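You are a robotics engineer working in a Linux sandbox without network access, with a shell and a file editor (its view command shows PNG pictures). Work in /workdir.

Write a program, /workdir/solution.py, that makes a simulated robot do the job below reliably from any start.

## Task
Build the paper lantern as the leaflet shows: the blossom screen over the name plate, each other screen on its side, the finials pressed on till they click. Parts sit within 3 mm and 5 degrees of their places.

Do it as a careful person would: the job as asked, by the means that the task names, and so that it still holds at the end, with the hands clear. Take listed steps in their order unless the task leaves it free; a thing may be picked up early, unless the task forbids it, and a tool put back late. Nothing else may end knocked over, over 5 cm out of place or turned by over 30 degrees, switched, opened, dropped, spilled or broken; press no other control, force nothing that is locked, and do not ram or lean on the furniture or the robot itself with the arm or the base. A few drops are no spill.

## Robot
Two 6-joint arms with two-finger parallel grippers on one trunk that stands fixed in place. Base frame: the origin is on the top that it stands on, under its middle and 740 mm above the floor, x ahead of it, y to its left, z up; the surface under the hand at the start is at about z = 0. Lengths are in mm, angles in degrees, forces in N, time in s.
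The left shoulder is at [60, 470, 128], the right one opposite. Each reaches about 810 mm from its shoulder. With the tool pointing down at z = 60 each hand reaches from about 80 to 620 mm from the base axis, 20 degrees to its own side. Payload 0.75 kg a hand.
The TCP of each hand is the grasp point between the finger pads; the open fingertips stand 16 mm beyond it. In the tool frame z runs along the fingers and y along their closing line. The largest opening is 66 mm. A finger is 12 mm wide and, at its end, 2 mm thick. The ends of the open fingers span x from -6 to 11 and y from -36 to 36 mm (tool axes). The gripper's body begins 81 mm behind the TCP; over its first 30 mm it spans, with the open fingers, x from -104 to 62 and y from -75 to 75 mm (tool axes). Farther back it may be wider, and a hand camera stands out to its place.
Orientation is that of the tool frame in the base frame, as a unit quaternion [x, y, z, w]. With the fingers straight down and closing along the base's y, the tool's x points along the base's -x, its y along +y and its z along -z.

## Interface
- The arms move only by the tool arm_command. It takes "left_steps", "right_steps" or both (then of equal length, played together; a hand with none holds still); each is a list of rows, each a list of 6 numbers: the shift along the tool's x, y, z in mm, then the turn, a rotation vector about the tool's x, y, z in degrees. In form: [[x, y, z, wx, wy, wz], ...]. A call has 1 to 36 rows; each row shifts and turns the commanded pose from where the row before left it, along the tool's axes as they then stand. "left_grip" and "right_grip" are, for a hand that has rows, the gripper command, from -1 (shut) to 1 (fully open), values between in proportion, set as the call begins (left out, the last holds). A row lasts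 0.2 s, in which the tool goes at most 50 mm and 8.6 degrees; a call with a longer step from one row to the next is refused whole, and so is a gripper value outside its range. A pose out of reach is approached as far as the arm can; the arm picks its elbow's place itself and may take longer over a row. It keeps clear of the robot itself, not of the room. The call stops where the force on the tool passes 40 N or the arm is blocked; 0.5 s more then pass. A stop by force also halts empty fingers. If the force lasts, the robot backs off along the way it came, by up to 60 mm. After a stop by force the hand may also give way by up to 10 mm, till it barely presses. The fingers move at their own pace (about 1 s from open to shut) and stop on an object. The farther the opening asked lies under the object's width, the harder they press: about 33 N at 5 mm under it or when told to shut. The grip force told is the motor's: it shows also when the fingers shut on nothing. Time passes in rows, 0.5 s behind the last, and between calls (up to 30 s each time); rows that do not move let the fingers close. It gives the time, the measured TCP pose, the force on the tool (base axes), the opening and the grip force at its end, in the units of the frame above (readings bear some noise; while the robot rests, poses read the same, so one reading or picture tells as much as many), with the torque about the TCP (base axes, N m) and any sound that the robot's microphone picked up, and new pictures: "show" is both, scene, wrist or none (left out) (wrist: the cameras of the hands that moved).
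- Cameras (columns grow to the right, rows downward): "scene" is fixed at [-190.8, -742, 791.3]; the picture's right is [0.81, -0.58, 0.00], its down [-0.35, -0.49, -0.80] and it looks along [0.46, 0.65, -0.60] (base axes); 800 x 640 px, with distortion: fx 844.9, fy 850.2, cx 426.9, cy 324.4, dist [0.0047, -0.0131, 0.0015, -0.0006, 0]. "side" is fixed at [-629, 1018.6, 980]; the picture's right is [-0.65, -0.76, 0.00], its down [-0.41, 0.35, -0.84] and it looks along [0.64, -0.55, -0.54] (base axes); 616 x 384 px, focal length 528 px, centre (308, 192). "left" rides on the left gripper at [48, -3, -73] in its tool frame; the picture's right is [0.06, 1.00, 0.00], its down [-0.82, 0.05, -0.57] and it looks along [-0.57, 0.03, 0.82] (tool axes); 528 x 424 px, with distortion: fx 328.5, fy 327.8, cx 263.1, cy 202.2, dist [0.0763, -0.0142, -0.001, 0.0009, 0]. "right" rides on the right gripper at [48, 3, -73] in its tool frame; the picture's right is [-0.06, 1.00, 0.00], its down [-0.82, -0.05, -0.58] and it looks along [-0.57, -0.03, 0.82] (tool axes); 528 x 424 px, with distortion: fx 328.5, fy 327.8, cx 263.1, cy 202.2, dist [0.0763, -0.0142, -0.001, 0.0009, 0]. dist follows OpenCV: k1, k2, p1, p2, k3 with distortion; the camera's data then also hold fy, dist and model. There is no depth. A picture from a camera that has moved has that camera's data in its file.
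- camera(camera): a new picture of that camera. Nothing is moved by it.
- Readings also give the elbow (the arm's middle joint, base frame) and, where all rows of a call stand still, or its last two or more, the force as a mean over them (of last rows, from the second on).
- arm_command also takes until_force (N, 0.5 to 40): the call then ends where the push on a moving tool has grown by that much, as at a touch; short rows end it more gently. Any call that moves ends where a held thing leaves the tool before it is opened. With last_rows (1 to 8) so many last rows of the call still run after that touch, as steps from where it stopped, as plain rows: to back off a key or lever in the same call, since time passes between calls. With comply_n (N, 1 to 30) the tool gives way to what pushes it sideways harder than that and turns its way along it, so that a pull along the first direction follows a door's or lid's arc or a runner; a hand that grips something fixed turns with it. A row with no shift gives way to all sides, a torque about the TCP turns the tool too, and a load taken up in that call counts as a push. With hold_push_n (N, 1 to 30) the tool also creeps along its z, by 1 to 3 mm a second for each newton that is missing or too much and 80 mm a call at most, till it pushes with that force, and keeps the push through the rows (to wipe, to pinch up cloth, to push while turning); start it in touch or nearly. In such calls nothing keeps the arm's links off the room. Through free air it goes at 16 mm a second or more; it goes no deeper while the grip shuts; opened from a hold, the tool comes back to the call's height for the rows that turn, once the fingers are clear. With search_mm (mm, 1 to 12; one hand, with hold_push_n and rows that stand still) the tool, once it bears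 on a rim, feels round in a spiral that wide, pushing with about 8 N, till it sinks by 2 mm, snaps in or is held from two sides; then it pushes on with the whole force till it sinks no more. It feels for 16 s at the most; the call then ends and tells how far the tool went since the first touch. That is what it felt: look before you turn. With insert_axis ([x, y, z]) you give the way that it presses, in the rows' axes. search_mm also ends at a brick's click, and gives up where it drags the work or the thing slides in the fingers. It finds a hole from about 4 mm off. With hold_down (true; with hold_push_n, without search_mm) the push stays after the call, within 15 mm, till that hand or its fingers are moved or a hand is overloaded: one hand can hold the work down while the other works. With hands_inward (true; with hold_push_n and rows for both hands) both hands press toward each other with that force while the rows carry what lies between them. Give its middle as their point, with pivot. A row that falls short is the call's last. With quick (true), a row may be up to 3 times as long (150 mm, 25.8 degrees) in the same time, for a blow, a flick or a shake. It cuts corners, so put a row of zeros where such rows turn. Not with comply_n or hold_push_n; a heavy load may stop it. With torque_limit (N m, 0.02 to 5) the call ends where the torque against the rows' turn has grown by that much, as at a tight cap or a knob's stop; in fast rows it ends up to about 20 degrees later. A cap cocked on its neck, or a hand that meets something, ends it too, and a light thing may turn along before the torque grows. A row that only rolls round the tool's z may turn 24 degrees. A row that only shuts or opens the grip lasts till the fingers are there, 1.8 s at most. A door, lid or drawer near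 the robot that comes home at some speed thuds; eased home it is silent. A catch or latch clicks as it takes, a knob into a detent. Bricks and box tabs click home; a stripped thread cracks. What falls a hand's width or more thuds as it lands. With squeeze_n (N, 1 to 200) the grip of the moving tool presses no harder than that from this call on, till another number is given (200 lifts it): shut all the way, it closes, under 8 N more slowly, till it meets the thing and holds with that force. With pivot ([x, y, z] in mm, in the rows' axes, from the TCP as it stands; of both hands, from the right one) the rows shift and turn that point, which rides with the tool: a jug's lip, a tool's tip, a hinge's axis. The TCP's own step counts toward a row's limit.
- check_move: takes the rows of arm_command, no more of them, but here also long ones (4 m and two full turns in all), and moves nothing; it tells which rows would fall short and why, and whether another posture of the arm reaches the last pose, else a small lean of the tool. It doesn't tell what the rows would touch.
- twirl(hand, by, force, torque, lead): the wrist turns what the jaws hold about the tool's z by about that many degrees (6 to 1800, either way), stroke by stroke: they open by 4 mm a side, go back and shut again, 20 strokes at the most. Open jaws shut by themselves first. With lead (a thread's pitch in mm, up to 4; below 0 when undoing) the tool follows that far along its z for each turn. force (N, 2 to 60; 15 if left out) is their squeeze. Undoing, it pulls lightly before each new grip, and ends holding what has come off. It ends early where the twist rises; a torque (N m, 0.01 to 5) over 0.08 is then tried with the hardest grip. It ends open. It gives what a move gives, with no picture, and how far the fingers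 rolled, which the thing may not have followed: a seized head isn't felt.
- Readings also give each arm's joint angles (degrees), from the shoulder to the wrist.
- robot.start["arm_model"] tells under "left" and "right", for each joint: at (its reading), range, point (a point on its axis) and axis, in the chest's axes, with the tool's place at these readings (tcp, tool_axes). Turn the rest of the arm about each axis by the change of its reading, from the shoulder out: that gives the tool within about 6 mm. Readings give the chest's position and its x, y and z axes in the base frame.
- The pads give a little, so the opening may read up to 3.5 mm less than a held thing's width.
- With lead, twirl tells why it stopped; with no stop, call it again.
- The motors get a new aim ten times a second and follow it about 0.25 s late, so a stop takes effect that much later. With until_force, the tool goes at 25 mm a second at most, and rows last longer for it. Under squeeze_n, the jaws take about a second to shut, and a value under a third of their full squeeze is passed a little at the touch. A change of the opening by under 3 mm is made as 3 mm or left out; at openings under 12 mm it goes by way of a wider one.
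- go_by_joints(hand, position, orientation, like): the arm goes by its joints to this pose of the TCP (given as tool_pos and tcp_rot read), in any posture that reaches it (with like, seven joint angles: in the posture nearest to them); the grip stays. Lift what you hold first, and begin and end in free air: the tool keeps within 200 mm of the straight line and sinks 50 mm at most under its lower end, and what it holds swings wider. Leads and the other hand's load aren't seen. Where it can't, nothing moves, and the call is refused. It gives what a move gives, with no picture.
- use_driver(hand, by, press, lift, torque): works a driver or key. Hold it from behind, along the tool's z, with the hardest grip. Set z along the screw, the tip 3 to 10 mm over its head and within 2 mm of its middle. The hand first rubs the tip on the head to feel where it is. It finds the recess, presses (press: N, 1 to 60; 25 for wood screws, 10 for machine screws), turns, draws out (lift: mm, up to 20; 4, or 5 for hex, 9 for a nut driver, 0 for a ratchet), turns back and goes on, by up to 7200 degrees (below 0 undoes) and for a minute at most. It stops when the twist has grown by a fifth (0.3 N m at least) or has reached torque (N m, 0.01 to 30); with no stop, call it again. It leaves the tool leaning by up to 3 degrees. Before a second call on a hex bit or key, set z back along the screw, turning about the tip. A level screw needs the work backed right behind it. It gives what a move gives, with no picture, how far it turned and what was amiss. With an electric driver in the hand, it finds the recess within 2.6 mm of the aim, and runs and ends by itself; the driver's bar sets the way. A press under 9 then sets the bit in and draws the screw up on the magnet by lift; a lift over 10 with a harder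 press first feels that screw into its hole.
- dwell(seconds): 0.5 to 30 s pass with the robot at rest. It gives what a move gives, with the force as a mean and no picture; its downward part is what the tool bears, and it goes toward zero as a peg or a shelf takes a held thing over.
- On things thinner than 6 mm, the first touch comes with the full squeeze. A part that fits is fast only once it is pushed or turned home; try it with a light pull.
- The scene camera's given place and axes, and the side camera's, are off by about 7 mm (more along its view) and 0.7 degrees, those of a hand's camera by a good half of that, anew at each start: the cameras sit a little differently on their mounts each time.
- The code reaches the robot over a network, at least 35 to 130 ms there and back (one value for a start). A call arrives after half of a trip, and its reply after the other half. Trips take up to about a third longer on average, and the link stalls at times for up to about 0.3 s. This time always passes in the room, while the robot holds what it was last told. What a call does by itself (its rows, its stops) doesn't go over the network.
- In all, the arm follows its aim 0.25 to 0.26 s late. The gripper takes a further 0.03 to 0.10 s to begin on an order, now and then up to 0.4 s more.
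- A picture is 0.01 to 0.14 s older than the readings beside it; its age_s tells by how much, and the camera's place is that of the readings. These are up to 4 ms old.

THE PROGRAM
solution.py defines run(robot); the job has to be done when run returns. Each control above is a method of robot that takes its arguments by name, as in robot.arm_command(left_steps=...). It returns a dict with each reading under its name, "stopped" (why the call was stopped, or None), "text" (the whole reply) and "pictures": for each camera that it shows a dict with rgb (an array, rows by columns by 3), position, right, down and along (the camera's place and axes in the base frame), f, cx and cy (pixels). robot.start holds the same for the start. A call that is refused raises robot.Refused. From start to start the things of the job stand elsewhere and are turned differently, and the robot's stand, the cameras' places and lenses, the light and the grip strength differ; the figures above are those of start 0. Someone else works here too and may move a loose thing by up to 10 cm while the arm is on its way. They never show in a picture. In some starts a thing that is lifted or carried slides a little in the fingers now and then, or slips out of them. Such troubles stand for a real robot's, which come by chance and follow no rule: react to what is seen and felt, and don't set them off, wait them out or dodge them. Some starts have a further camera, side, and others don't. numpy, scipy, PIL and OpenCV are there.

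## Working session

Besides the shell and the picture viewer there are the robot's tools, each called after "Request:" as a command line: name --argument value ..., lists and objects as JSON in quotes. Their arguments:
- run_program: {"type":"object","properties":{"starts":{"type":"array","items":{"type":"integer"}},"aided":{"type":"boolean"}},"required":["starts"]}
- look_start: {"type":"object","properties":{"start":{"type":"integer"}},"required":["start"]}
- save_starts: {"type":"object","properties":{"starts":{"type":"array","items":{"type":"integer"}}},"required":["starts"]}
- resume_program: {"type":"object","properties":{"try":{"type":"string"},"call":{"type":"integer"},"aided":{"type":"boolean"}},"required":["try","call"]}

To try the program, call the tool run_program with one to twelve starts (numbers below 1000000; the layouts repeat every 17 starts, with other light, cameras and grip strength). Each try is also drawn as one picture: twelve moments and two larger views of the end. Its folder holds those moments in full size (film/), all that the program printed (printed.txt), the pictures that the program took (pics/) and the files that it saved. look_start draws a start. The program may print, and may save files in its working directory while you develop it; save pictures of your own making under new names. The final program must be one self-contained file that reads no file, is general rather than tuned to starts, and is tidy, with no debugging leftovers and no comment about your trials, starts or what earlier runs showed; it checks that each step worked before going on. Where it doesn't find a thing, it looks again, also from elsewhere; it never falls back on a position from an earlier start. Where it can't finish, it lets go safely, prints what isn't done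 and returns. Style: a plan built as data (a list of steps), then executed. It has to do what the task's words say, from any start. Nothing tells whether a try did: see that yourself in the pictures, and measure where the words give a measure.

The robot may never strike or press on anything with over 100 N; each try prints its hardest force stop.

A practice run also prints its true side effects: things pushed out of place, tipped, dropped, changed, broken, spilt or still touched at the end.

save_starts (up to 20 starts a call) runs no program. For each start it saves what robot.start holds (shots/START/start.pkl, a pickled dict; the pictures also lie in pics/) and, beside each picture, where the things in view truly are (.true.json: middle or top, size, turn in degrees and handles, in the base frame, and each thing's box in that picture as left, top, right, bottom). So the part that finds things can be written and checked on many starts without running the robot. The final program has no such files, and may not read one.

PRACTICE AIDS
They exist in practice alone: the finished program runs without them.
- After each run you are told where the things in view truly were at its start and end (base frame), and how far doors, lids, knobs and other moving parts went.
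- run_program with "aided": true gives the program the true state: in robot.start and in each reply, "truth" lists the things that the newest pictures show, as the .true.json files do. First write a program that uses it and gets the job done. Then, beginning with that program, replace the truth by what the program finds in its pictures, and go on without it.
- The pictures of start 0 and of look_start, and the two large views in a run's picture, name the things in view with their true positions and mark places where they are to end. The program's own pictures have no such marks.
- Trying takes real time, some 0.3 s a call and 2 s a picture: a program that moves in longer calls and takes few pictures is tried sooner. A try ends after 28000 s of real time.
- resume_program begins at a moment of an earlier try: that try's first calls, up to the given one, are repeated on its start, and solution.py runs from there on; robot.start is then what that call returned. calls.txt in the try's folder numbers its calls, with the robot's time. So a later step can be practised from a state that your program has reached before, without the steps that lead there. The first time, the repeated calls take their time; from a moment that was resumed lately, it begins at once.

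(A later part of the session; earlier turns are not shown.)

View /workdir/tmp/a.png

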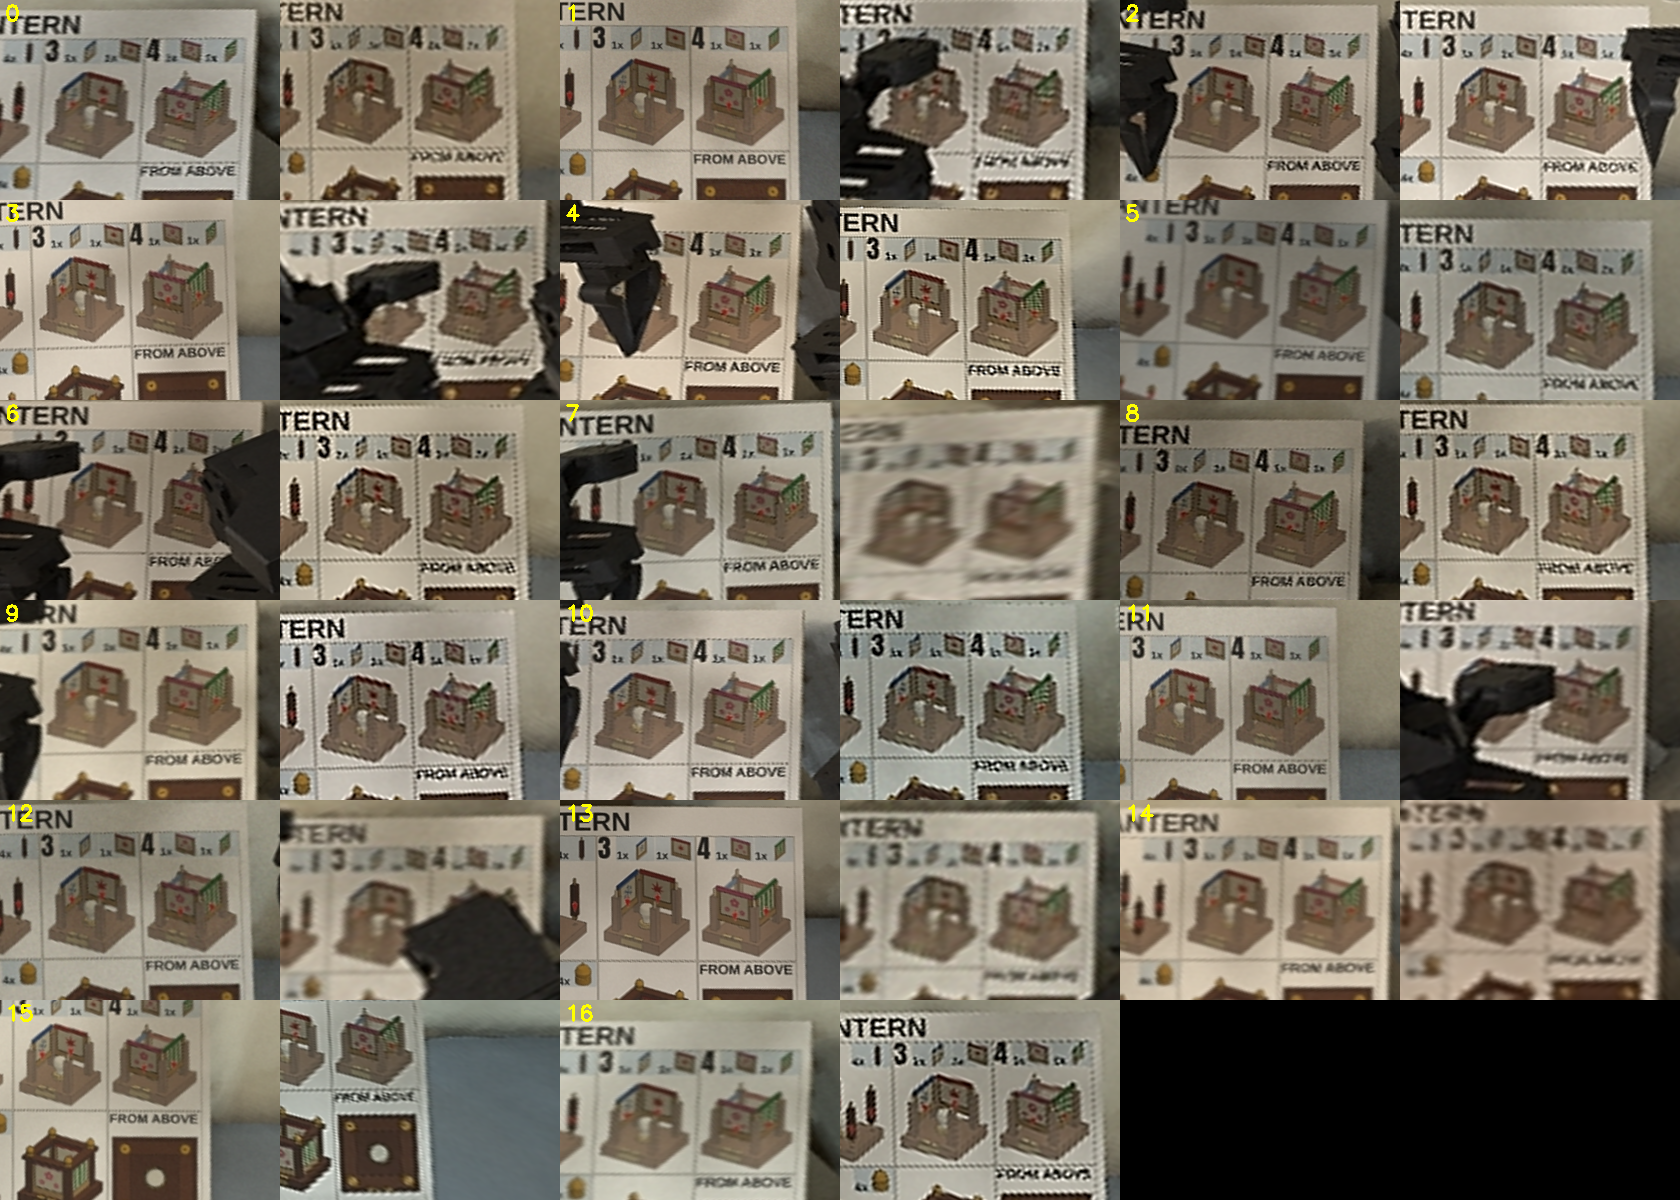

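```bash
cd /workdir; cat > tmp/exlib.py <<'E'
import numpy as np, pickle, cv2
from scipy.spatial.transform import Rotation as Rot
np.set_printoptions(precision=2,suppress=True,linewidth=200)
DOWN=np.diag([-1.,1,-1])
def ori(yaw=0,pitch=0,roll=0):
    return Rot.from_euler('z',yaw,degrees=True).as_matrix()@DOWN@Rot.from_euler('yx',[pitch,roll],degrees=True).as_matrix()
class Arm:
    def __init__(s,robot,side):
        s.r=robot;s.side=side;s.last=robot.start
        s.p,s.R=s.read()
    def read(s):
        return np.array(s.last[s.side+'_tool_pos'],float),Rot.from_quat(s.last[s.side+'_tcp_rot']).as_matrix()
    def go(s,p=None,R=None,step=40,hold=0,grip=None,**k):
        p=s.p if p is None else np.array(p,float);R=s.R if R is None else R
        rv=Rot.from_matrix(s.R.T@R).as_rotvec()
        n=int(max(1,np.ceil(np.linalg.norm(p-s.p)/step),np.ceil(np.degrees(np.linalg.norm(rv))/8)))
        rows=[];Rc=s.R
        for i in range(n):
            rows.append([*(Rc.T@(p-s.p)/n),*np.degrees(rv/n)]);Rc=Rc@Rot.from_rotvec(rv/n).as_matrix()
        rows+=[[0]*6]*hold
        a={s.side+'_steps':[[float(x) for x in r] for r in rows]}
        if grip is not None:a[s.side+'_grip']=grip
        s.last=s.r.arm_command(**a,**k);s.p,s.R=p,R
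        q,Q=s.read()
        print(s.side,'t',s.last['t'],'cmd',p,'err',q-p,np.degrees(Rot.from_matrix(Q@R.T).as_rotvec()),'F',s.last[s.side+'_ft_force'],s.last['stopped'])
        return s.last
LOG=[]
def snap(arm,name,cam=None):
    r=arm.r.camera(camera=cam or arm.side)
    LOG.append((name,arm.side,arm.last,r))
    pickle.dump(LOG,open('log.pkl','wb'))
    return r
E
cat tmp/exlib.py > solution.py; cat >> solution.py <<'E'
def run(robot):
    L=Arm(robot,'left');R=Arm(robot,'right')
    R.go([300,-350,260],ori(0))
    L.go([230,130,260],ori(0),hold=2)
    r=snap(L,'base');print(r['text'],r.keys())
    for i in range(3):L.go(hold=1)
    for ax in range(3):
        for d in [1]*6+[-1]*8+[3,3,-3,-3]:
            L.go(L.p+np.eye(3)[ax]*d)
    L.go([150,130,200],ori(0),hold=2);snap(L,'base')
    L.go([200,130,140],ori(0),hold=2);snap(L,'base')
    L.go([170,190,80],ori(0),hold=2);snap(L,'hole')
    L.go([170,190,230],ori(0),hold=2)
    L.go([185,315,230],ori(0),hold=2);snap(L,'posts')
    L.go([185,315,180],ori(0),hold=2);snap(L,'posts')
    L.go([185,315,230],ori(0),hold=2)
    L.go([215,345,200],ori(-90),hold=2);snap(L,'posts')
    L.go([215,430,150],ori(-90,-25),hold=2);snap(L,'posts')
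    L.go([215,430,230],ori(-90,0),hold=2)
    L.go([380,315,230],ori(0),hold=2);snap(L,'crown')
    L.go([350,315,130],ori(0),hold=2);snap(L,'crown')
    L.go([380,315,230],ori(0),hold=2)
    L.go([380,150,120],ori(45,0),hold=2);snap(L,'crown')
    L.go([380,150,250],ori(0,0),hold=2)
    L.go([300,400,250],ori(0,0),hold=2)
    R.go([200,-95,250],ori(0),hold=2);snap(R,'screens')
    R.go([150,-95,160],ori(0),hold=2);snap(R,'screens')
    R.go([200,-130,200],ori(90),hold=2);snap(R,'screens')
    R.go([300,-95,140],ori(90),hold=2);snap(R,'screens')
    R.go([300,-292,200],ori(0),hold=2);snap(R,'fin')
    R.go([290,-292,70],ori(0),hold=2);snap(R,'fin')
    R.go([298,-292,30],ori(0),hold=2);snap(R,'fin')
    R.go([298,-292,200],ori(0),hold=2)
E
```

```text
(no output)
```

Request:
run_program --starts '[1]' --aided true

```text
start 1: the program ran to its end; ended at 104 s after 101 calls; force stops 0; side effects: none; picture: runs/003_start1/film.png
truly, at the start (base frame, mm): lantern base middle [234.0, 127.0, 54.0], turned -90.0 degrees; grooved post middle [185.0, 342.0, 81.0], turned -90.0 degrees; grooved post middle [245.0, 342.0, 81.0], turned 0.0 degrees; grooved post middle [185.0, 287.0, 81.0], turned -90.0 degrees; grooved post middle [245.0, 287.0, 81.0], turned 180.0 degrees; pink blossom screen middle [250.0, -95.0, 59.0], turned -90.0 degrees; green bamboo screen middle [150.0, -95.0, 59.0], turned -90.0 degrees; red leaf screen middle [300.0, -95.0, 59.0], turned -90.0 degrees; blue snowflake screen middle [200.0, -95.0, 59.0], turned -90.0 degrees; crown frame middle [379.0, 315.0, 16.0], turned -93.0 degrees; finial middle [152.0, -219.0, 16.0], turned 174.0 degrees; finial middle [187.0, -282.0, 16.0], turned 174.0 degrees; finial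 middle [318.0, -196.0, 16.0], turned -179.0 degrees; finial middle [298.0, -292.0, 16.0], turned -167.0 degrees; lantern leaflet middle [606.0, 540.0, 133.0], turned -89.0 degrees
truly, at the end (base frame, mm): lantern base middle [234.0, 127.0, 54.0], turned -90.0 degrees; grooved post middle [185.0, 342.0, 81.0], turned -90.0 degrees; grooved post middle [245.0, 342.0, 81.0], turned 0.0 degrees; grooved post middle [185.0, 287.0, 81.0], turned -90.0 degrees; grooved post middle [245.0, 287.0, 81.0], turned 180.0 degrees; pink blossom screen middle [250.0, -95.0, 59.0], turned -90.0 degrees; green bamboo screen middle [150.0, -95.0, 59.0], turned -90.0 degrees; red leaf screen middle [300.0, -95.0, 59.0], turned -90.0 degrees; blue snowflake screen middle [200.0, -95.0, 59.0], turned -90.0 degrees; crown frame middle [379.0, 315.0, 16.0], turned -93.0 degrees; finial middle [152.0, -219.0, 16.0], turned 174.0 degrees; finial middle [187.0, -282.0, 16.0], turned 174.0 degrees; finial middle [318.0, -196.0, 16.0], turned -179.0 degrees; finial middle [298.0, -292.0, 16.0], turned -167.0 degrees; lantern leaflet middle [606.0, 540.0, 133.0], turned -89.0 degrees
  ] F [1.0, -0.9, 2.2] None
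left t 52.4 cmd [228. 128. 258.] err [0.3 0.1 0.7] [ 0.34 -0.69  0.  ] F [0.8, -1.1, 1.5] None
left t 54.0 cmd [150. 130. 200.] err [ 1.1 -1.8 -5.4] [ 1.26 -0.46 -0.11] F [0.3, -3.9, 1.5] None
left t 55.6 cmd [200. 130. 140.] err [0.  0.2 3.3] [ 0.11 -0.8   0.11] F [0.9, -0.4, 2.8] None
left t 57.3 cmd [170. 190.  80.] err [ 2.1  1.8 -3.1] [ 0.92 -0.34  0.11] F [1.7, -2.9, -0.3] None
left t 59.2 cmd [170. 190. 230.] err [ -0.8   1.1 -10.9] [ 1.38 -0.46  0.11] F [0.8, 0.0, -1.9] None
left t 61.0 cmd [185. 315. 230.] err [ 1.6 -2.3 -2.3] [ 0.11 -0.92 -0.11] F [1.3, -2.5, 0.5] None
left t 62.6 cmd [185. 315. 180.] err [ 1.7 -1.2  1.2] [ 0.   -1.03 -0.11] F [0.3, 0.0, 2.1] None
left t 64.2 cmd [185. 315. 230.] err [ 1.1  0.8 -4.6] [ 0.69 -0.34  0.  ] F [0.2, -0.7, -2.3] None
left t 67.6 cmd [215. 345. 200.] err [ 0.7 -0.6  2.5] [ 0.   -0.49  0.16] F [-0.4, -1.2, 1.3] None
left t 69.5 cmd [215. 430. 150.] err [ 1.6 -0.3  1.7] [ 0.17 -1.32  0.04] F [0.4, -1.0, 1.4] None
left t 71.5 cmd [215. 430. 230.] err [-0.7  0.7 -4.3] [-0.08 -0.24 -0.  ] F [-1.4, 0.1, -2.4] None
left t 74.9 cmd [380. 315. 230.] err [-0.7  1.8 -0.8] [ 0.23 -0.11 -0.11] F [-3.3, 1.2, -2.4] None
left t 76.7 cmd [350. 315. 130.] err [ 2.7  2.2 -0.3] [ 0.46  0.34 -0.11] F [3.1, -1.1, 0.8] None
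left t 78.4 cmd [380. 315. 230.] err [-2.1  2.6  1. ] [ 0.23 -0.11 -0.23] F [-2.9, 1.0, -3.2] None
left t 80.6 cmd [380. 150. 120.] err [-0.8  3.9  0.6] [ 0.68  0.16 -0.08] F [-2.8, 3.5, 0.1] None
left t 83.0 cmd [380. 150. 250.] err [-0.2  1.1 -2. ] [0.69 0.11 0.34] F [-2.5, 3.0, -2.4] None
left t 85.4 cmd [300. 400. 250.] err [ 3.  -1.8  0.3] [ 0.23 -0.23  0.  ] F [2.9, -1.6, 1.9] None
right t 87.8 cmd [200. -95. 250.] err [-1.5 -3.3  0.1] [ 0.34 -0.11 -0.11] F [-1.3, -2.7, -1.8] None
right t 89.6 cmd [150. -95. 160.] err [ 1.   1.4 -2.6] [-0.46  0.   -0.11] F [1.3, 3.0, 0.8] None
right t 93.1 cmd [ 200. -130.  200.] err [-2.1  0.1 -7.1] [-0.65  0.   -0.16] F [0.2, 0.6, -2.7] None
right t 95.1 cmd [300. -95. 140.] err [-2.7 -1.8  2. ] [-0.   -0.16 -0.4 ] F [-2.6, -3.3, -0.8] None
right t 98.6 cmd [ 300. -292.  200.] err [-0.7  1.4 -1. ] [0.8  0.23 0.34] F [1.7, 0.9, -0.2] None
right t 100.5 cmd [ 290. -292.   70.] err [-1.4  1.7  4.2] [ 1.15 -0.23 -0.11] F [1.2, -1.0, 1.2] None
right t 102.1 cmd [ 298. -292.   30.] err [-2.3  3.9  3.6] [ 1.15 -0.23  0.  ] F [0.8, 0.4, 0.9] None
right t 104.2 cmd [ 298. -292.  200.] err [-3.6 -0.3 -2.8] [0.46 1.03 0.  ] F [0.3, 0.1, -1.1] None
```

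```bash
cd /workdir; ls runs/003_start1 runs/003_start1/pics | head -40; head -50 runs/003_start1/printed.txt | cut -c1-300; cat > tmp/show.py <<'E'
import pickle,sys,cv2,numpy as np
L=pickle.load(open(sys.argv[1],'rb'));idx=[int(a) for a in sys.argv[4:]];sc=float(sys.argv[2]);nc=int(sys.argv[3])
ims=[]
for i in idx:
    p=list(L[i][3]['pictures'].values())[0]
    im=cv2.resize(p['rgb'][...,::-1].copy(),None,fx=sc,fy=sc,interpolation=cv2.INTER_CUBIC);cv2.putText(im,str(i),(5,20),0,.7,(0,255,255),2);ims.append(im)
while len(ims)%nc: ims.append(ims[0]*0)
cv2.imwrite('tmp/a.png',np.vstack([np.hstack(ims[i:i+nc]) for i in range(0,len(ims),nc)]))
E
python3 tmp/show.py runs/003_start1/log.pkl 1.25 3 0 1 2 3 4 5 6 7 8
```

```text
runs/003_start1:
calls.txt
film
film.png
log.pkl
pics
printed.txt
solution.py

runs/003_start1/pics:
000_left.json
000_left.png
000_right.json
000_right.png
000_scene.json
000_scene.png
000_side.json
000_side.png
004_left.json
004_left.png
071_left.json
071_left.png
073_left.json
073_left.png
076_left.json
076_left.png
079_left.json
079_left.png
082_left.json
082_left.png
086_left.json
086_left.png
088_left.json
088_left.png
092_left.json
092_left.png
094_left.json
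094_left.png
098_left.json
098_left.png
right t 2.5 cmd [ 300. -350.  260.] err [ 2.   1.4 -0.4] [ 0.69  0.11 -0.23] F [2.2, 0.4, 1.7] None
left t 5.1 cmd [230. 130. 260.] err [-2.1  1.7 -0.9] [ 0.46 -0.34 -0.11] F [-1.7, 3.4, -2.1] None
taken dict_keys(['stopped', 'text', 'taken', 'truth', 'pictures'])
left t 6.2 cmd [230. 130. 260.] err [-2.   1.6 -0.8] [ 0.46 -0.34 -0.11] F [-1.7, 2.7, -2.6] None
left t 7.2 cmd [230. 130. 260.] err [-1.9  1.5 -0.7] [ 0.46 -0.34 -0.11] F [-1.5, 2.3, -1.1] None
left t 8.2 cmd [230. 130. 260.] err [-1.9  1.5 -0.5] [ 0.46 -0.34 -0.11] F [-1.4, 2.7, -2.6] None
left t 9.1 cmd [231. 130. 260.] err [-2.6  0.8 -0.8] [ 0.46 -0.34 -0.11] F [-1.5, 3.0, -2.6] None
left t 9.9 cmd [232. 130. 260.] err [-2.6  1.  -0.7] [ 0.46 -0.34  0.  ] F [-1.0, 1.4, -0.4] None
left t 10.8 cmd [233. 130. 260.] err [-2.3  1.2 -1.4] [ 0.46 -0.34  0.  ] F [-1.5, 2.5, -1.5] None
left t 11.6 cmd [234. 130. 260.] err [-2.7  1.7 -1.4] [ 0.57 -0.46 -0.11] F [-1.4, 3.5, -1.6] None
left t 12.4 cmd [235. 130. 260.] err [-3.   1.9 -1.1] [ 0.57 -0.46 -0.11] F [-1.8, 1.9, -0.7] None
left t 13.2 cmd [236. 130. 260.] err [-3.   1.6 -2.3] [ 0.69 -0.46 -0.11] F [-1.7, 3.2, -1.2] None
left t 14.1 cmd [235. 130. 260.] err [-1.9  1.5 -2.2] [ 0.69 -0.46 -0.11] F [-0.7, 1.9, -0.1] None
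left t 14.9 cmd [234. 130. 260.] err [-0.8  1.4 -2.1] [ 0.57 -0.46 -0.11] F [-0.5, -0.6, -0.1] None
left t 15.7 cmd [233. 130. 260.] err [-0.3  1.2 -2.1] [ 0.57 -0.46  0.  ] F [0.0, 0.5, 0.1] None
left t 16.5 cmd [232. 130. 260.] err [ 0.3  1.  -2.2] [ 0.57 -0.46  0.  ] F [0.2, -1.5, 0.0] None
left t 17.4 cmd [231. 130. 260.] err [ 0.2  0.3 -2.1] [ 0.57 -0.46  0.  ] F [1.1, -1.0, 0.0] None
left t 18.2 cmd [230. 130. 260.] err [ 0.9  0.2 -2.2] [ 0.57 -0.46  0.  ] F [1.1, -0.3, 2.5] None
left t 19.0 cmd [229. 130. 260.] err [ 1.5 -0.1 -2.3] [ 0.57 -0.46  0.  ] F [-0.3, -1.9, 0.8] None
left t 19.8 cmd [228. 130. 260.] err [ 1.3 -0.4 -2.6] [ 0.69 -0.46  0.  ] F [1.1, -1.9, 2.4] None
left t 20.6 cmd [231. 130. 260.] err [-1.6 -0.3 -2.6] [ 0.69 -0.46 -0.11] F [-0.1, -0.4, 0.8] None
left t 21.4 cmd [234. 130. 260.] err [-2.8  0.6 -2.7] [ 0.69 -0.46 -0.11] F [-1.6, 1.7, -1.1] None
left t 22.2 cmd [231. 130. 260.] err [ 0.3  0.6 -2.6] [ 0.69 -0.46 -0.11] F [0.4, -0.9, 0.6] None
left t 23.1 cmd [228. 130. 260.] err [ 1.1 -0.5 -3. ] [ 0.69 -0.46  0.  ] F [0.5, -0.8, 1.4] None
left t 23.9 cmd [228. 131. 260.] err [ 1.  -1.3 -3.4] [ 0.69 -0.46  0.  ] F [1.0, -3.5, 1.5] None
left t 24.7 cmd [228. 132. 260.] err [ 0.6 -1.1 -5. ] [ 1.03 -0.34  0.  ] F [1.8, -3.0, 2.6] None
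left t 25.5 cmd [228. 133. 260.] err [ 0.6 -2.  -5. ] [ 1.03 -0.34  0.  ] F [1.9, -3.8, 2.1] None
left t 26.3 cmd [228. 134. 260.] err [ 0.3 -2.6 -5.6] [ 1.15 -0.23  0.  ] F [1.0, -3.8, 2.2] None
left t 27.1 cmd [228. 135. 260.] err [ 0.1 -3.1 -5.3] [ 1.03 -0.34  0.  ] F [2.4, -3.0, 2.1] None
left t 28.0 cmd [228. 136. 260.] err [-0.7 -2.3 -6.1] [ 1.15 -0.23  0.  ] F [2.5, -4.4, 2.4] None
left t 28.8 cmd [228. 135. 260.] err [-0.3 -1.  -6.1] [ 1.15 -0.23 -0.11] F [0.7, -1.7, 0.2] None
left t 29.6 cmd [228. 134. 260.] err [-0.3  0.  -6. ] [ 1.15 -0.23 -0.11] F [0.0, 0.1, 0.1] None
left t 30.4 cmd [228. 133. 260.] err [-0.2  0.9 -5.9] [ 1.03 -0.34 -0.11] F [-0.4, -0.3, -1.3] None
left t 31.2 cmd [228. 132. 260.] err [-0.2  1.8 -5.7] [ 1.03 -0.34 -0.11] F [-1.0, 1.3, -1.4] None
left t 32.0 cmd [228. 131. 260.] err [ 0.   1.3 -3.4] [ 0.69 -0.46  0.  ] F [-2.1, 3.2, -2.2] None
left t 32.9 cmd [228. 130. 260.] err [ 0.1  1.3 -2.5] [ 0.46 -0.57  0.  ] F [-0.6, 2.9, -2.0] None
left t 33.7 cmd [228. 129. 260.] err [ 0.1  1.  -2.6] [ 0.46 -0.57  0.  ] F [-1.2, 3.6, -1.5] None
left t 34.5 cmd [228. 128. 260.] err [ 0.2  1.9 -2.5] [ 0.46 -0.57  0.  ] F [-1.6, 4.1, -1.7] None
left t 35.3 cmd [228. 131. 260.] err [ 0.2 -1.2 -2.4] [ 0.46 -0.57  0.  ] F [0.2, 0.1, -0.2] None
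left t 36.1 cmd [228. 134. 260.] err [ 0.  -3.4 -3.6] [ 0.69 -0.46  0.  ] F [1.2, -3.8, 2.5] None
left t 36.9 cmd [228. 131. 260.] err [ 0.  -0.4 -3.6] [ 0.69 -0.46  0.  ] F [-0.6, 0.6, -1.0] None
left t 37.8 cmd [228. 128. 260.] err [ 0.2  1.5 -2.7] [ 0.46 -0.57  0.  ] F [-1.8, 3.7, -3.3] None
left t 38.6 cmd [228. 128. 261.] err [ 0.   1.2 -2.5] [ 0.46 -0.57  0.  ] F [-1.0, 4.4, -2.1] None
left t 39.4 cmd [228. 128. 262.] err [-0.2  1.5 -3.4] [ 0.57 -0.46  0.  ] F [-1.0, 2.7, -2.7] None
left t 40.2 cmd [228. 128. 263.] err [-0.2  1.5 -4.2] [ 0.57 -0.57  0.  ] F [-1.8, 2.2, -0.9] None
left t 41.0 cmd [228. 128. 264.] err [-0.3  1.7 -3. ] [ 0.57 -0.46  0.  ] F [-1.3, 2.9, -2.7] None
left t 41.8 cmd [228. 128. 265.] err [-0.3  1.7 -3.8] [ 0.57 -0.57  0.  ] F [-2.0, 3.3, -2.2] None
left t 42.6 cmd [228. 128. 266.] err [-0.4  1.8 -3.8] [ 0.57 -0.46  0.  ] F [0.0, 3.1, -2.1] None
left t 43.4 cmd [228. 128. 265.] err [-0.4  1.7 -2.6] [ 0.57 -0.46  0.  ] F [-2.0, 2.1, -1.9] None
left t 44.2 cmd [228. 128. 264.] err [-0.4  1.6 -1.5] [ 0.57 -0.46  0.  ] F [0.0, 1.1, -0.3] None
```

View /workdir/tmp/a.png

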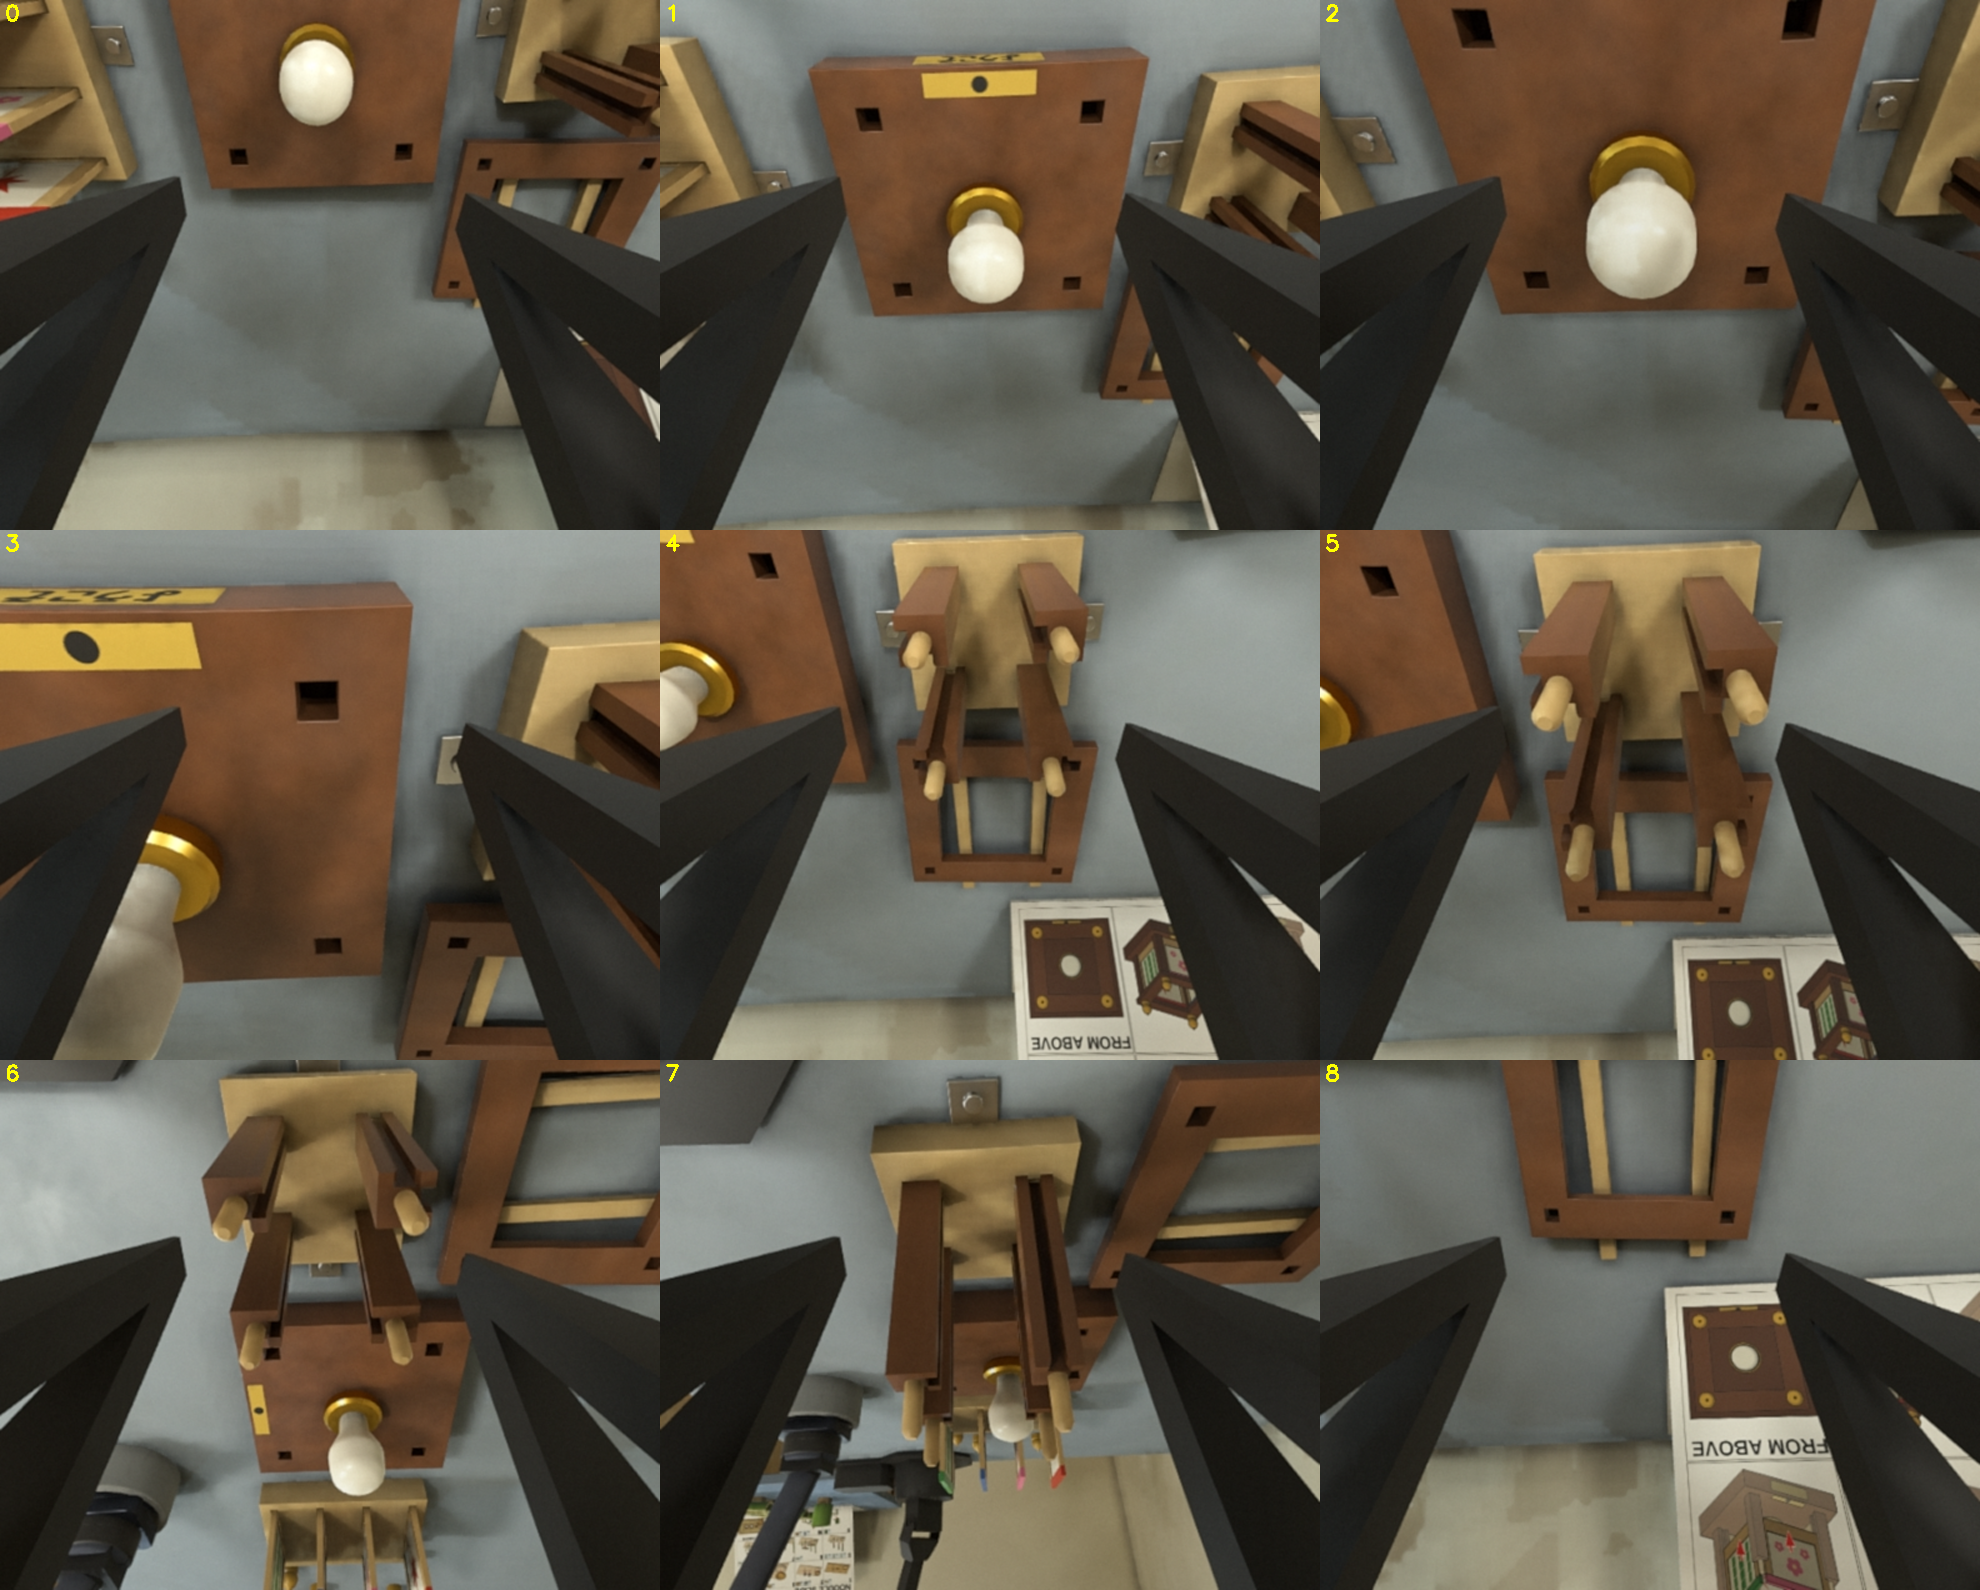

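```bash
cd /workdir; python3 tmp/show.py runs/003_start1/log.pkl 1.25 3 9 10 11 12 13 14 15 16 17; python3 -c "
import pickle,cv2,numpy as np
L=pickle.load(open('runs/003_start1/log.pkl','rb'))
a=L[5][3]['pictures']['left']['rgb'][0:300,140:390,::-1]
b=L[6][3]['pictures']['left']['rgb'][0:300,140:390,::-1]
o=cv2.resize(np.hstack([a,b]),None,fx=4,fy=4,interpolation=cv2.INTER_CUBIC)
cv2.imwrite('tmp/b.png',(255*(o/255.)**0.7).astype('u1'))
print(L[5][3]['truth'][:2]); print(L[5][2].keys())
"
```

```text
[{'name': 'lantern base', 'centre': [234.0, 127.0, 54.0], 'size': [176.0, 176.0, 108.0], 'yaw': -90.0, 'tilt': 0, 'foot_top_z': [0.0, 108.0]}, {'name': 'grooved post', 'centre': [185.0, 342.0, 81.0], 'size': [20.0, 20.0, 149.0], 'yaw': -90.0, 'tilt': 0, 'foot_top_z': [6.0, 155.0]}]
dict_keys(['stopped', 'text', 't', 'left_tool_pos', 'left_tcp_rot', 'left_ft_force', 'left_mean force', 'left_torque', 'left_finger_gap', 'left_grasp_force', 'left_joint angles', 'left_elbow', 'right_tool_pos', 'right_tcp_rot', 'right_ft_force', 'right_mean force', 'right_torque', 'right_finger_gap', 'right_grasp_force', 'right_joint angles', 'right_elbow', "left joints allow a turn about the tool's z of", 'chest position', 'chest axes', 'truth', 'pictures'])
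```

View /workdir/tmp/a.png

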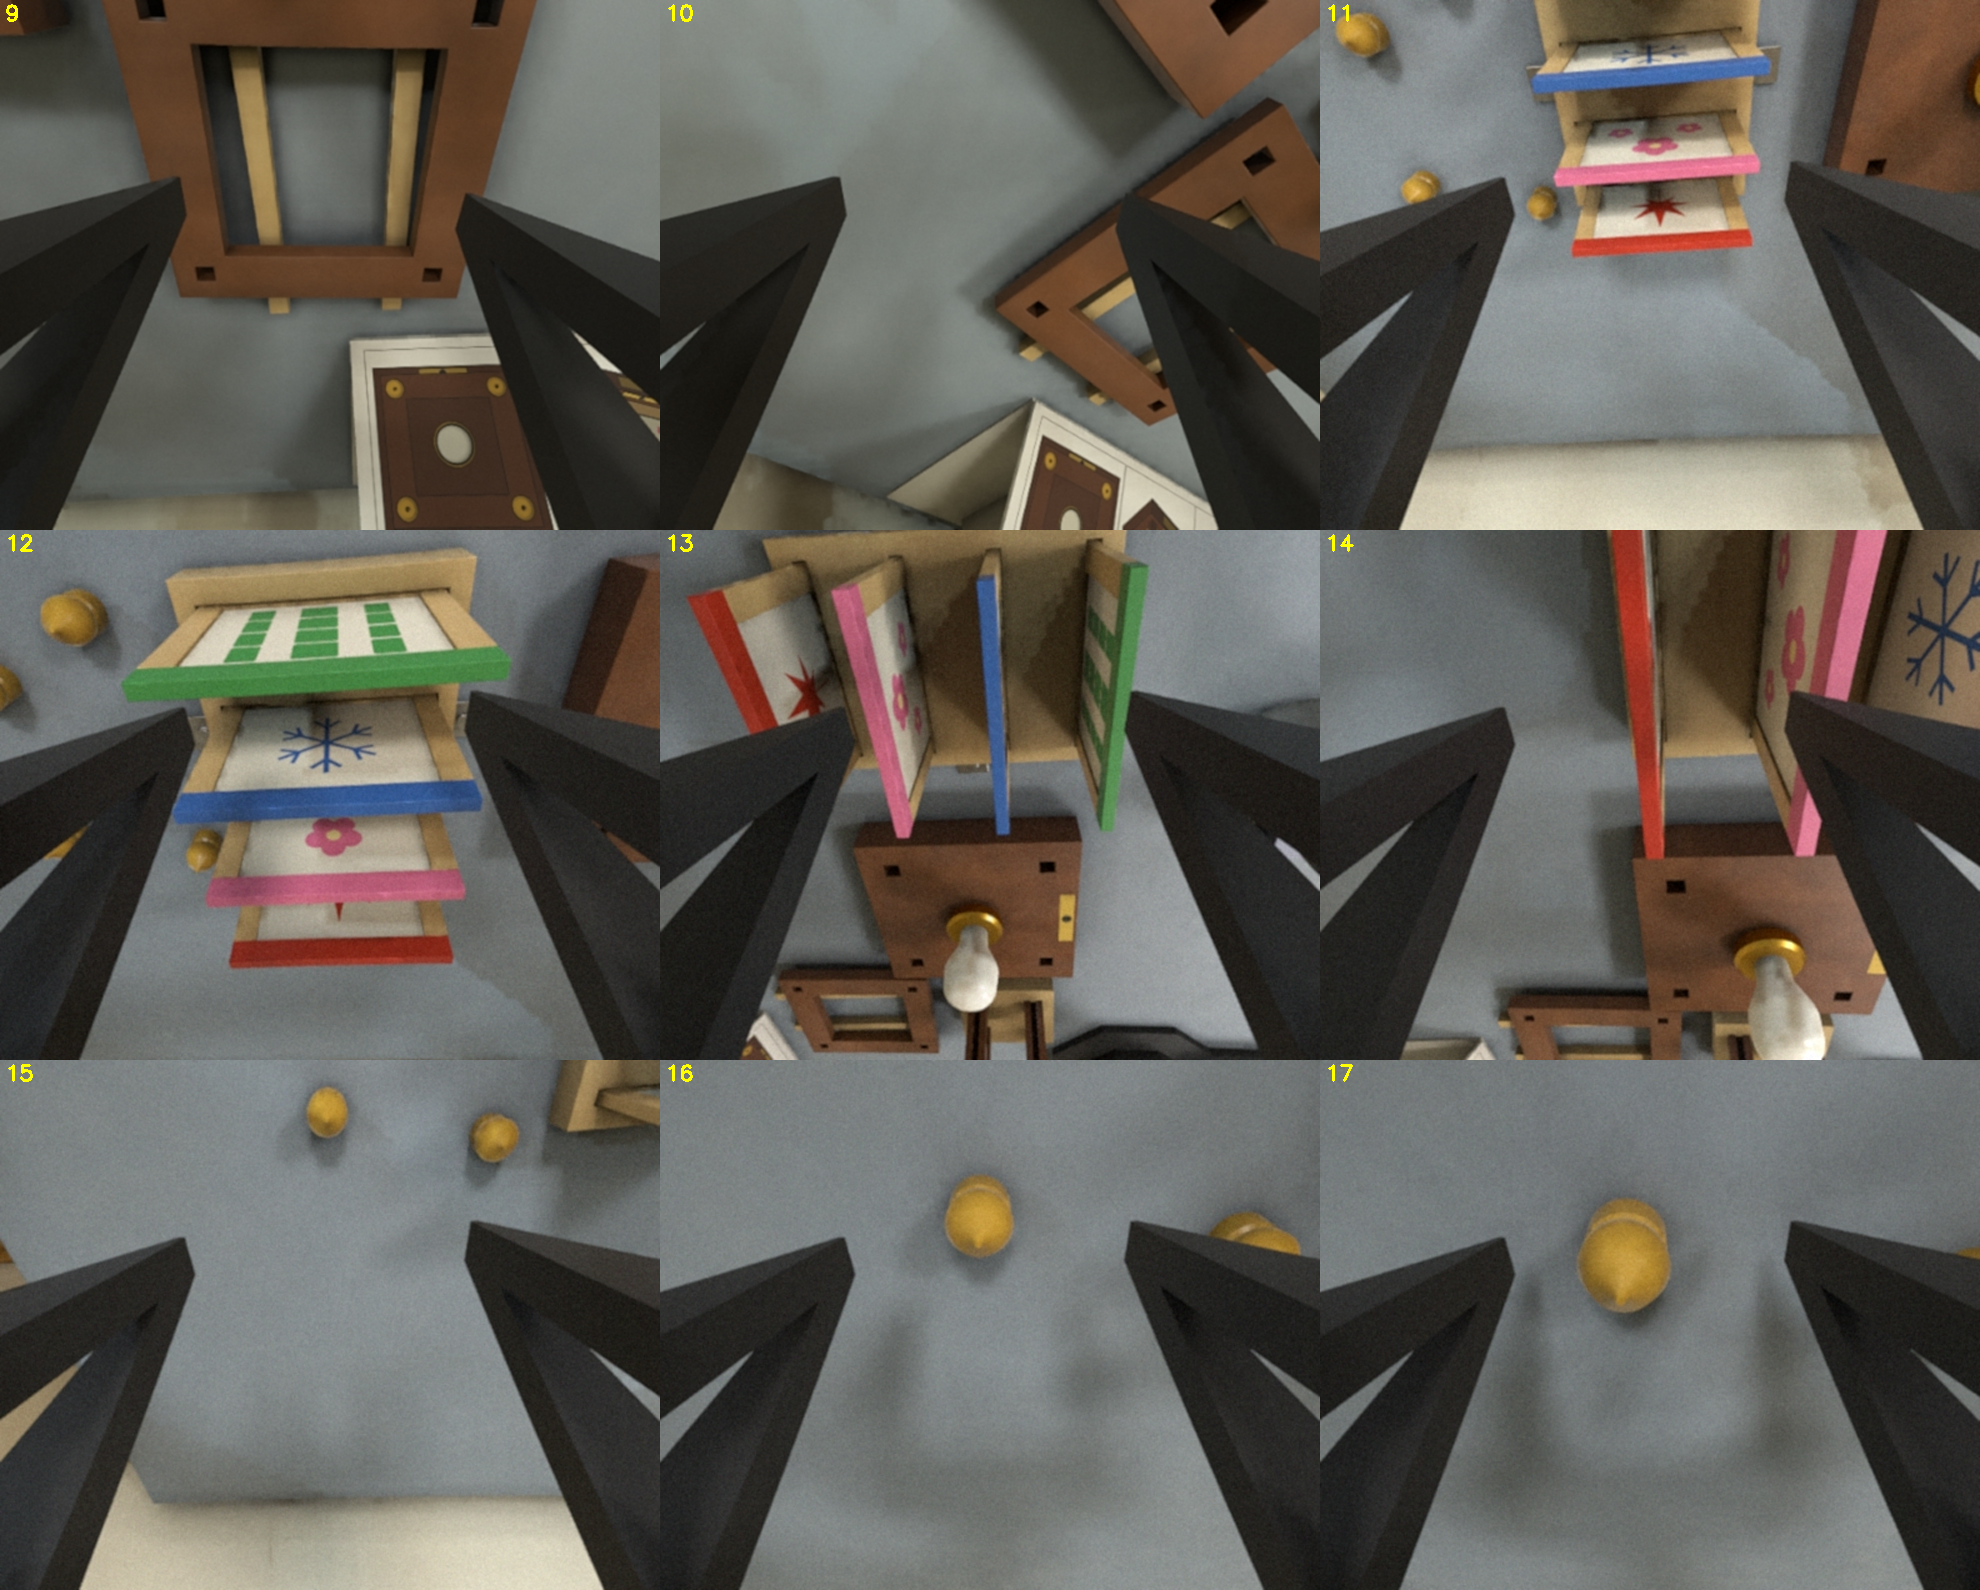

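View /workdir/tmp/b.png

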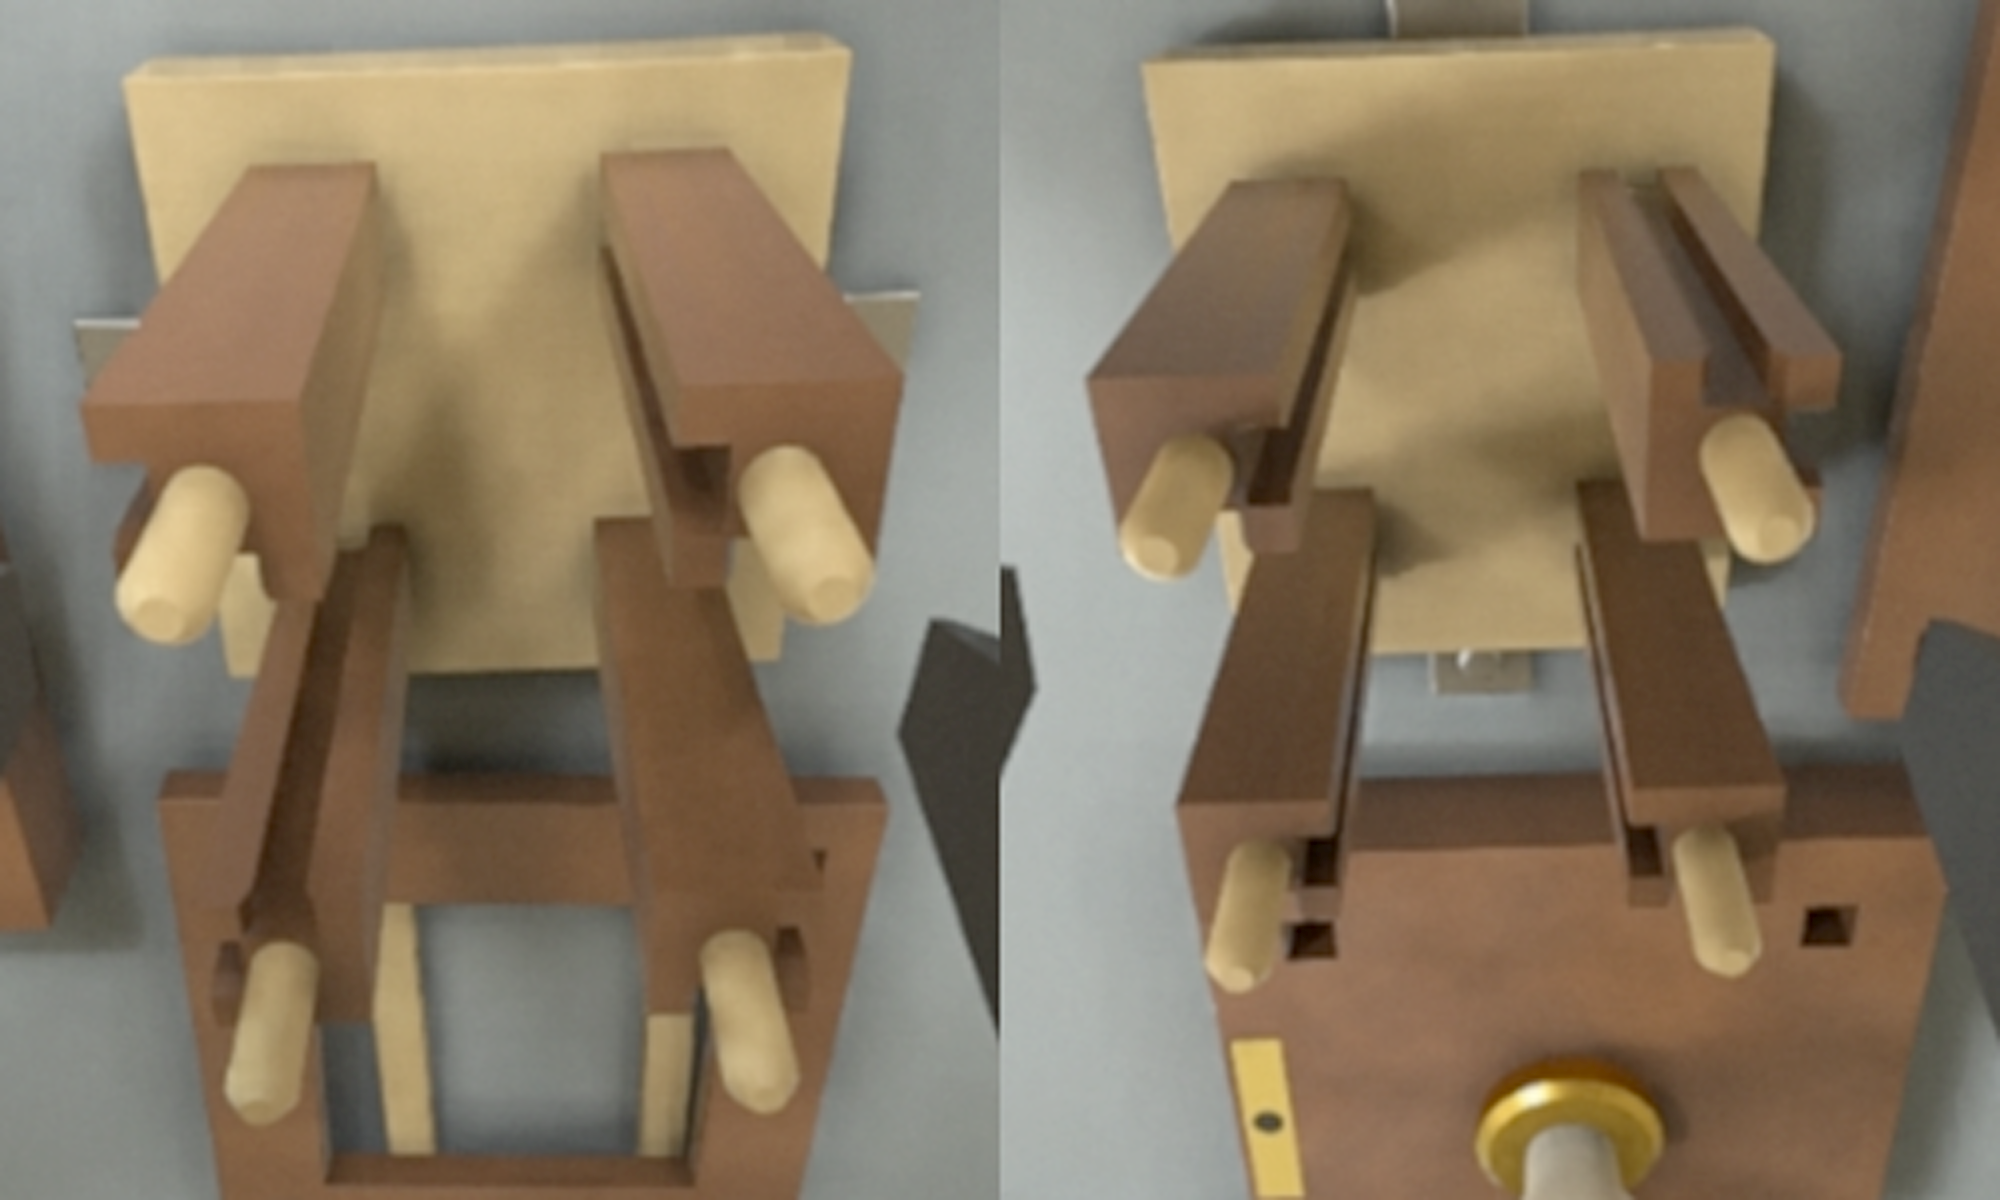

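```bash
cd /workdir; cat tmp/exlib.py > solution.py; cat >> solution.py <<'E'
def run(robot):
    L=Arm(robot,'left');R=Arm(robot,'right')
    R.go([250,-150,260],ori(0))
    L.go([280,130,230],ori(0),hold=2)
    for g in [1,0.5,0,-0.4,-0.8,-1]:
        L.go(hold=5,grip=g);R.go(hold=5,grip=g);snap(L,'f');snap(R,'f');print(L.last['left_finger_gap'],R.last['right_finger_gap'])
    R.go(hold=5,grip=1);L.go(hold=5,grip=-0.4)
    R.go([260,-60,280],ori(85,-50),hold=2);snap(R,'g')
    for yaw in [-45,-90,-135,45,90]:
        L.go(None,ori(yaw),hold=2);snap(R,'g')
    L.go(None,ori(0),hold=2)
    L.go([330,380,260],ori(0),hold=2,grip=1)
    # views of the parts for measuring
    for p,y,pt in [([230,-80,200],80,-25),([140,-80,170],60,-30),([350,-60,150],110,-30),([400,-20,100],130,-45),([400,-120,90],170,-30),([330,-250,130],120,-20),([200,-280,100],90,-35),([100,-230,120],50,-10)]:
        R.go([*R.p[:2],200]);R.go([*p[:2],200],ori(y,pt));R.go(p,hold=2);snap(R,'v')
    R.go([200,-300,250],ori(0))
    for p,y,pt in [([330,200,230],-120,0),([150,250,230],-50,10),([300,330,230],0,20),([420,200,120],-150,-20),([440,100,120],120,0),([230,60,200],90,10),([130,330,200],0,10),([300,420,130],-40,-10),([330,420,150],-110,-20)]:
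        L.go([*L.p[:2],230]);L.go([*p[:2],230]);L.go(None,ori(0));L.go(None,ori(y,pt));L.go(p,hold=2);snap(L,'v')
    L.go([*L.p[:2],230])
E
```

```text
(no output)
```

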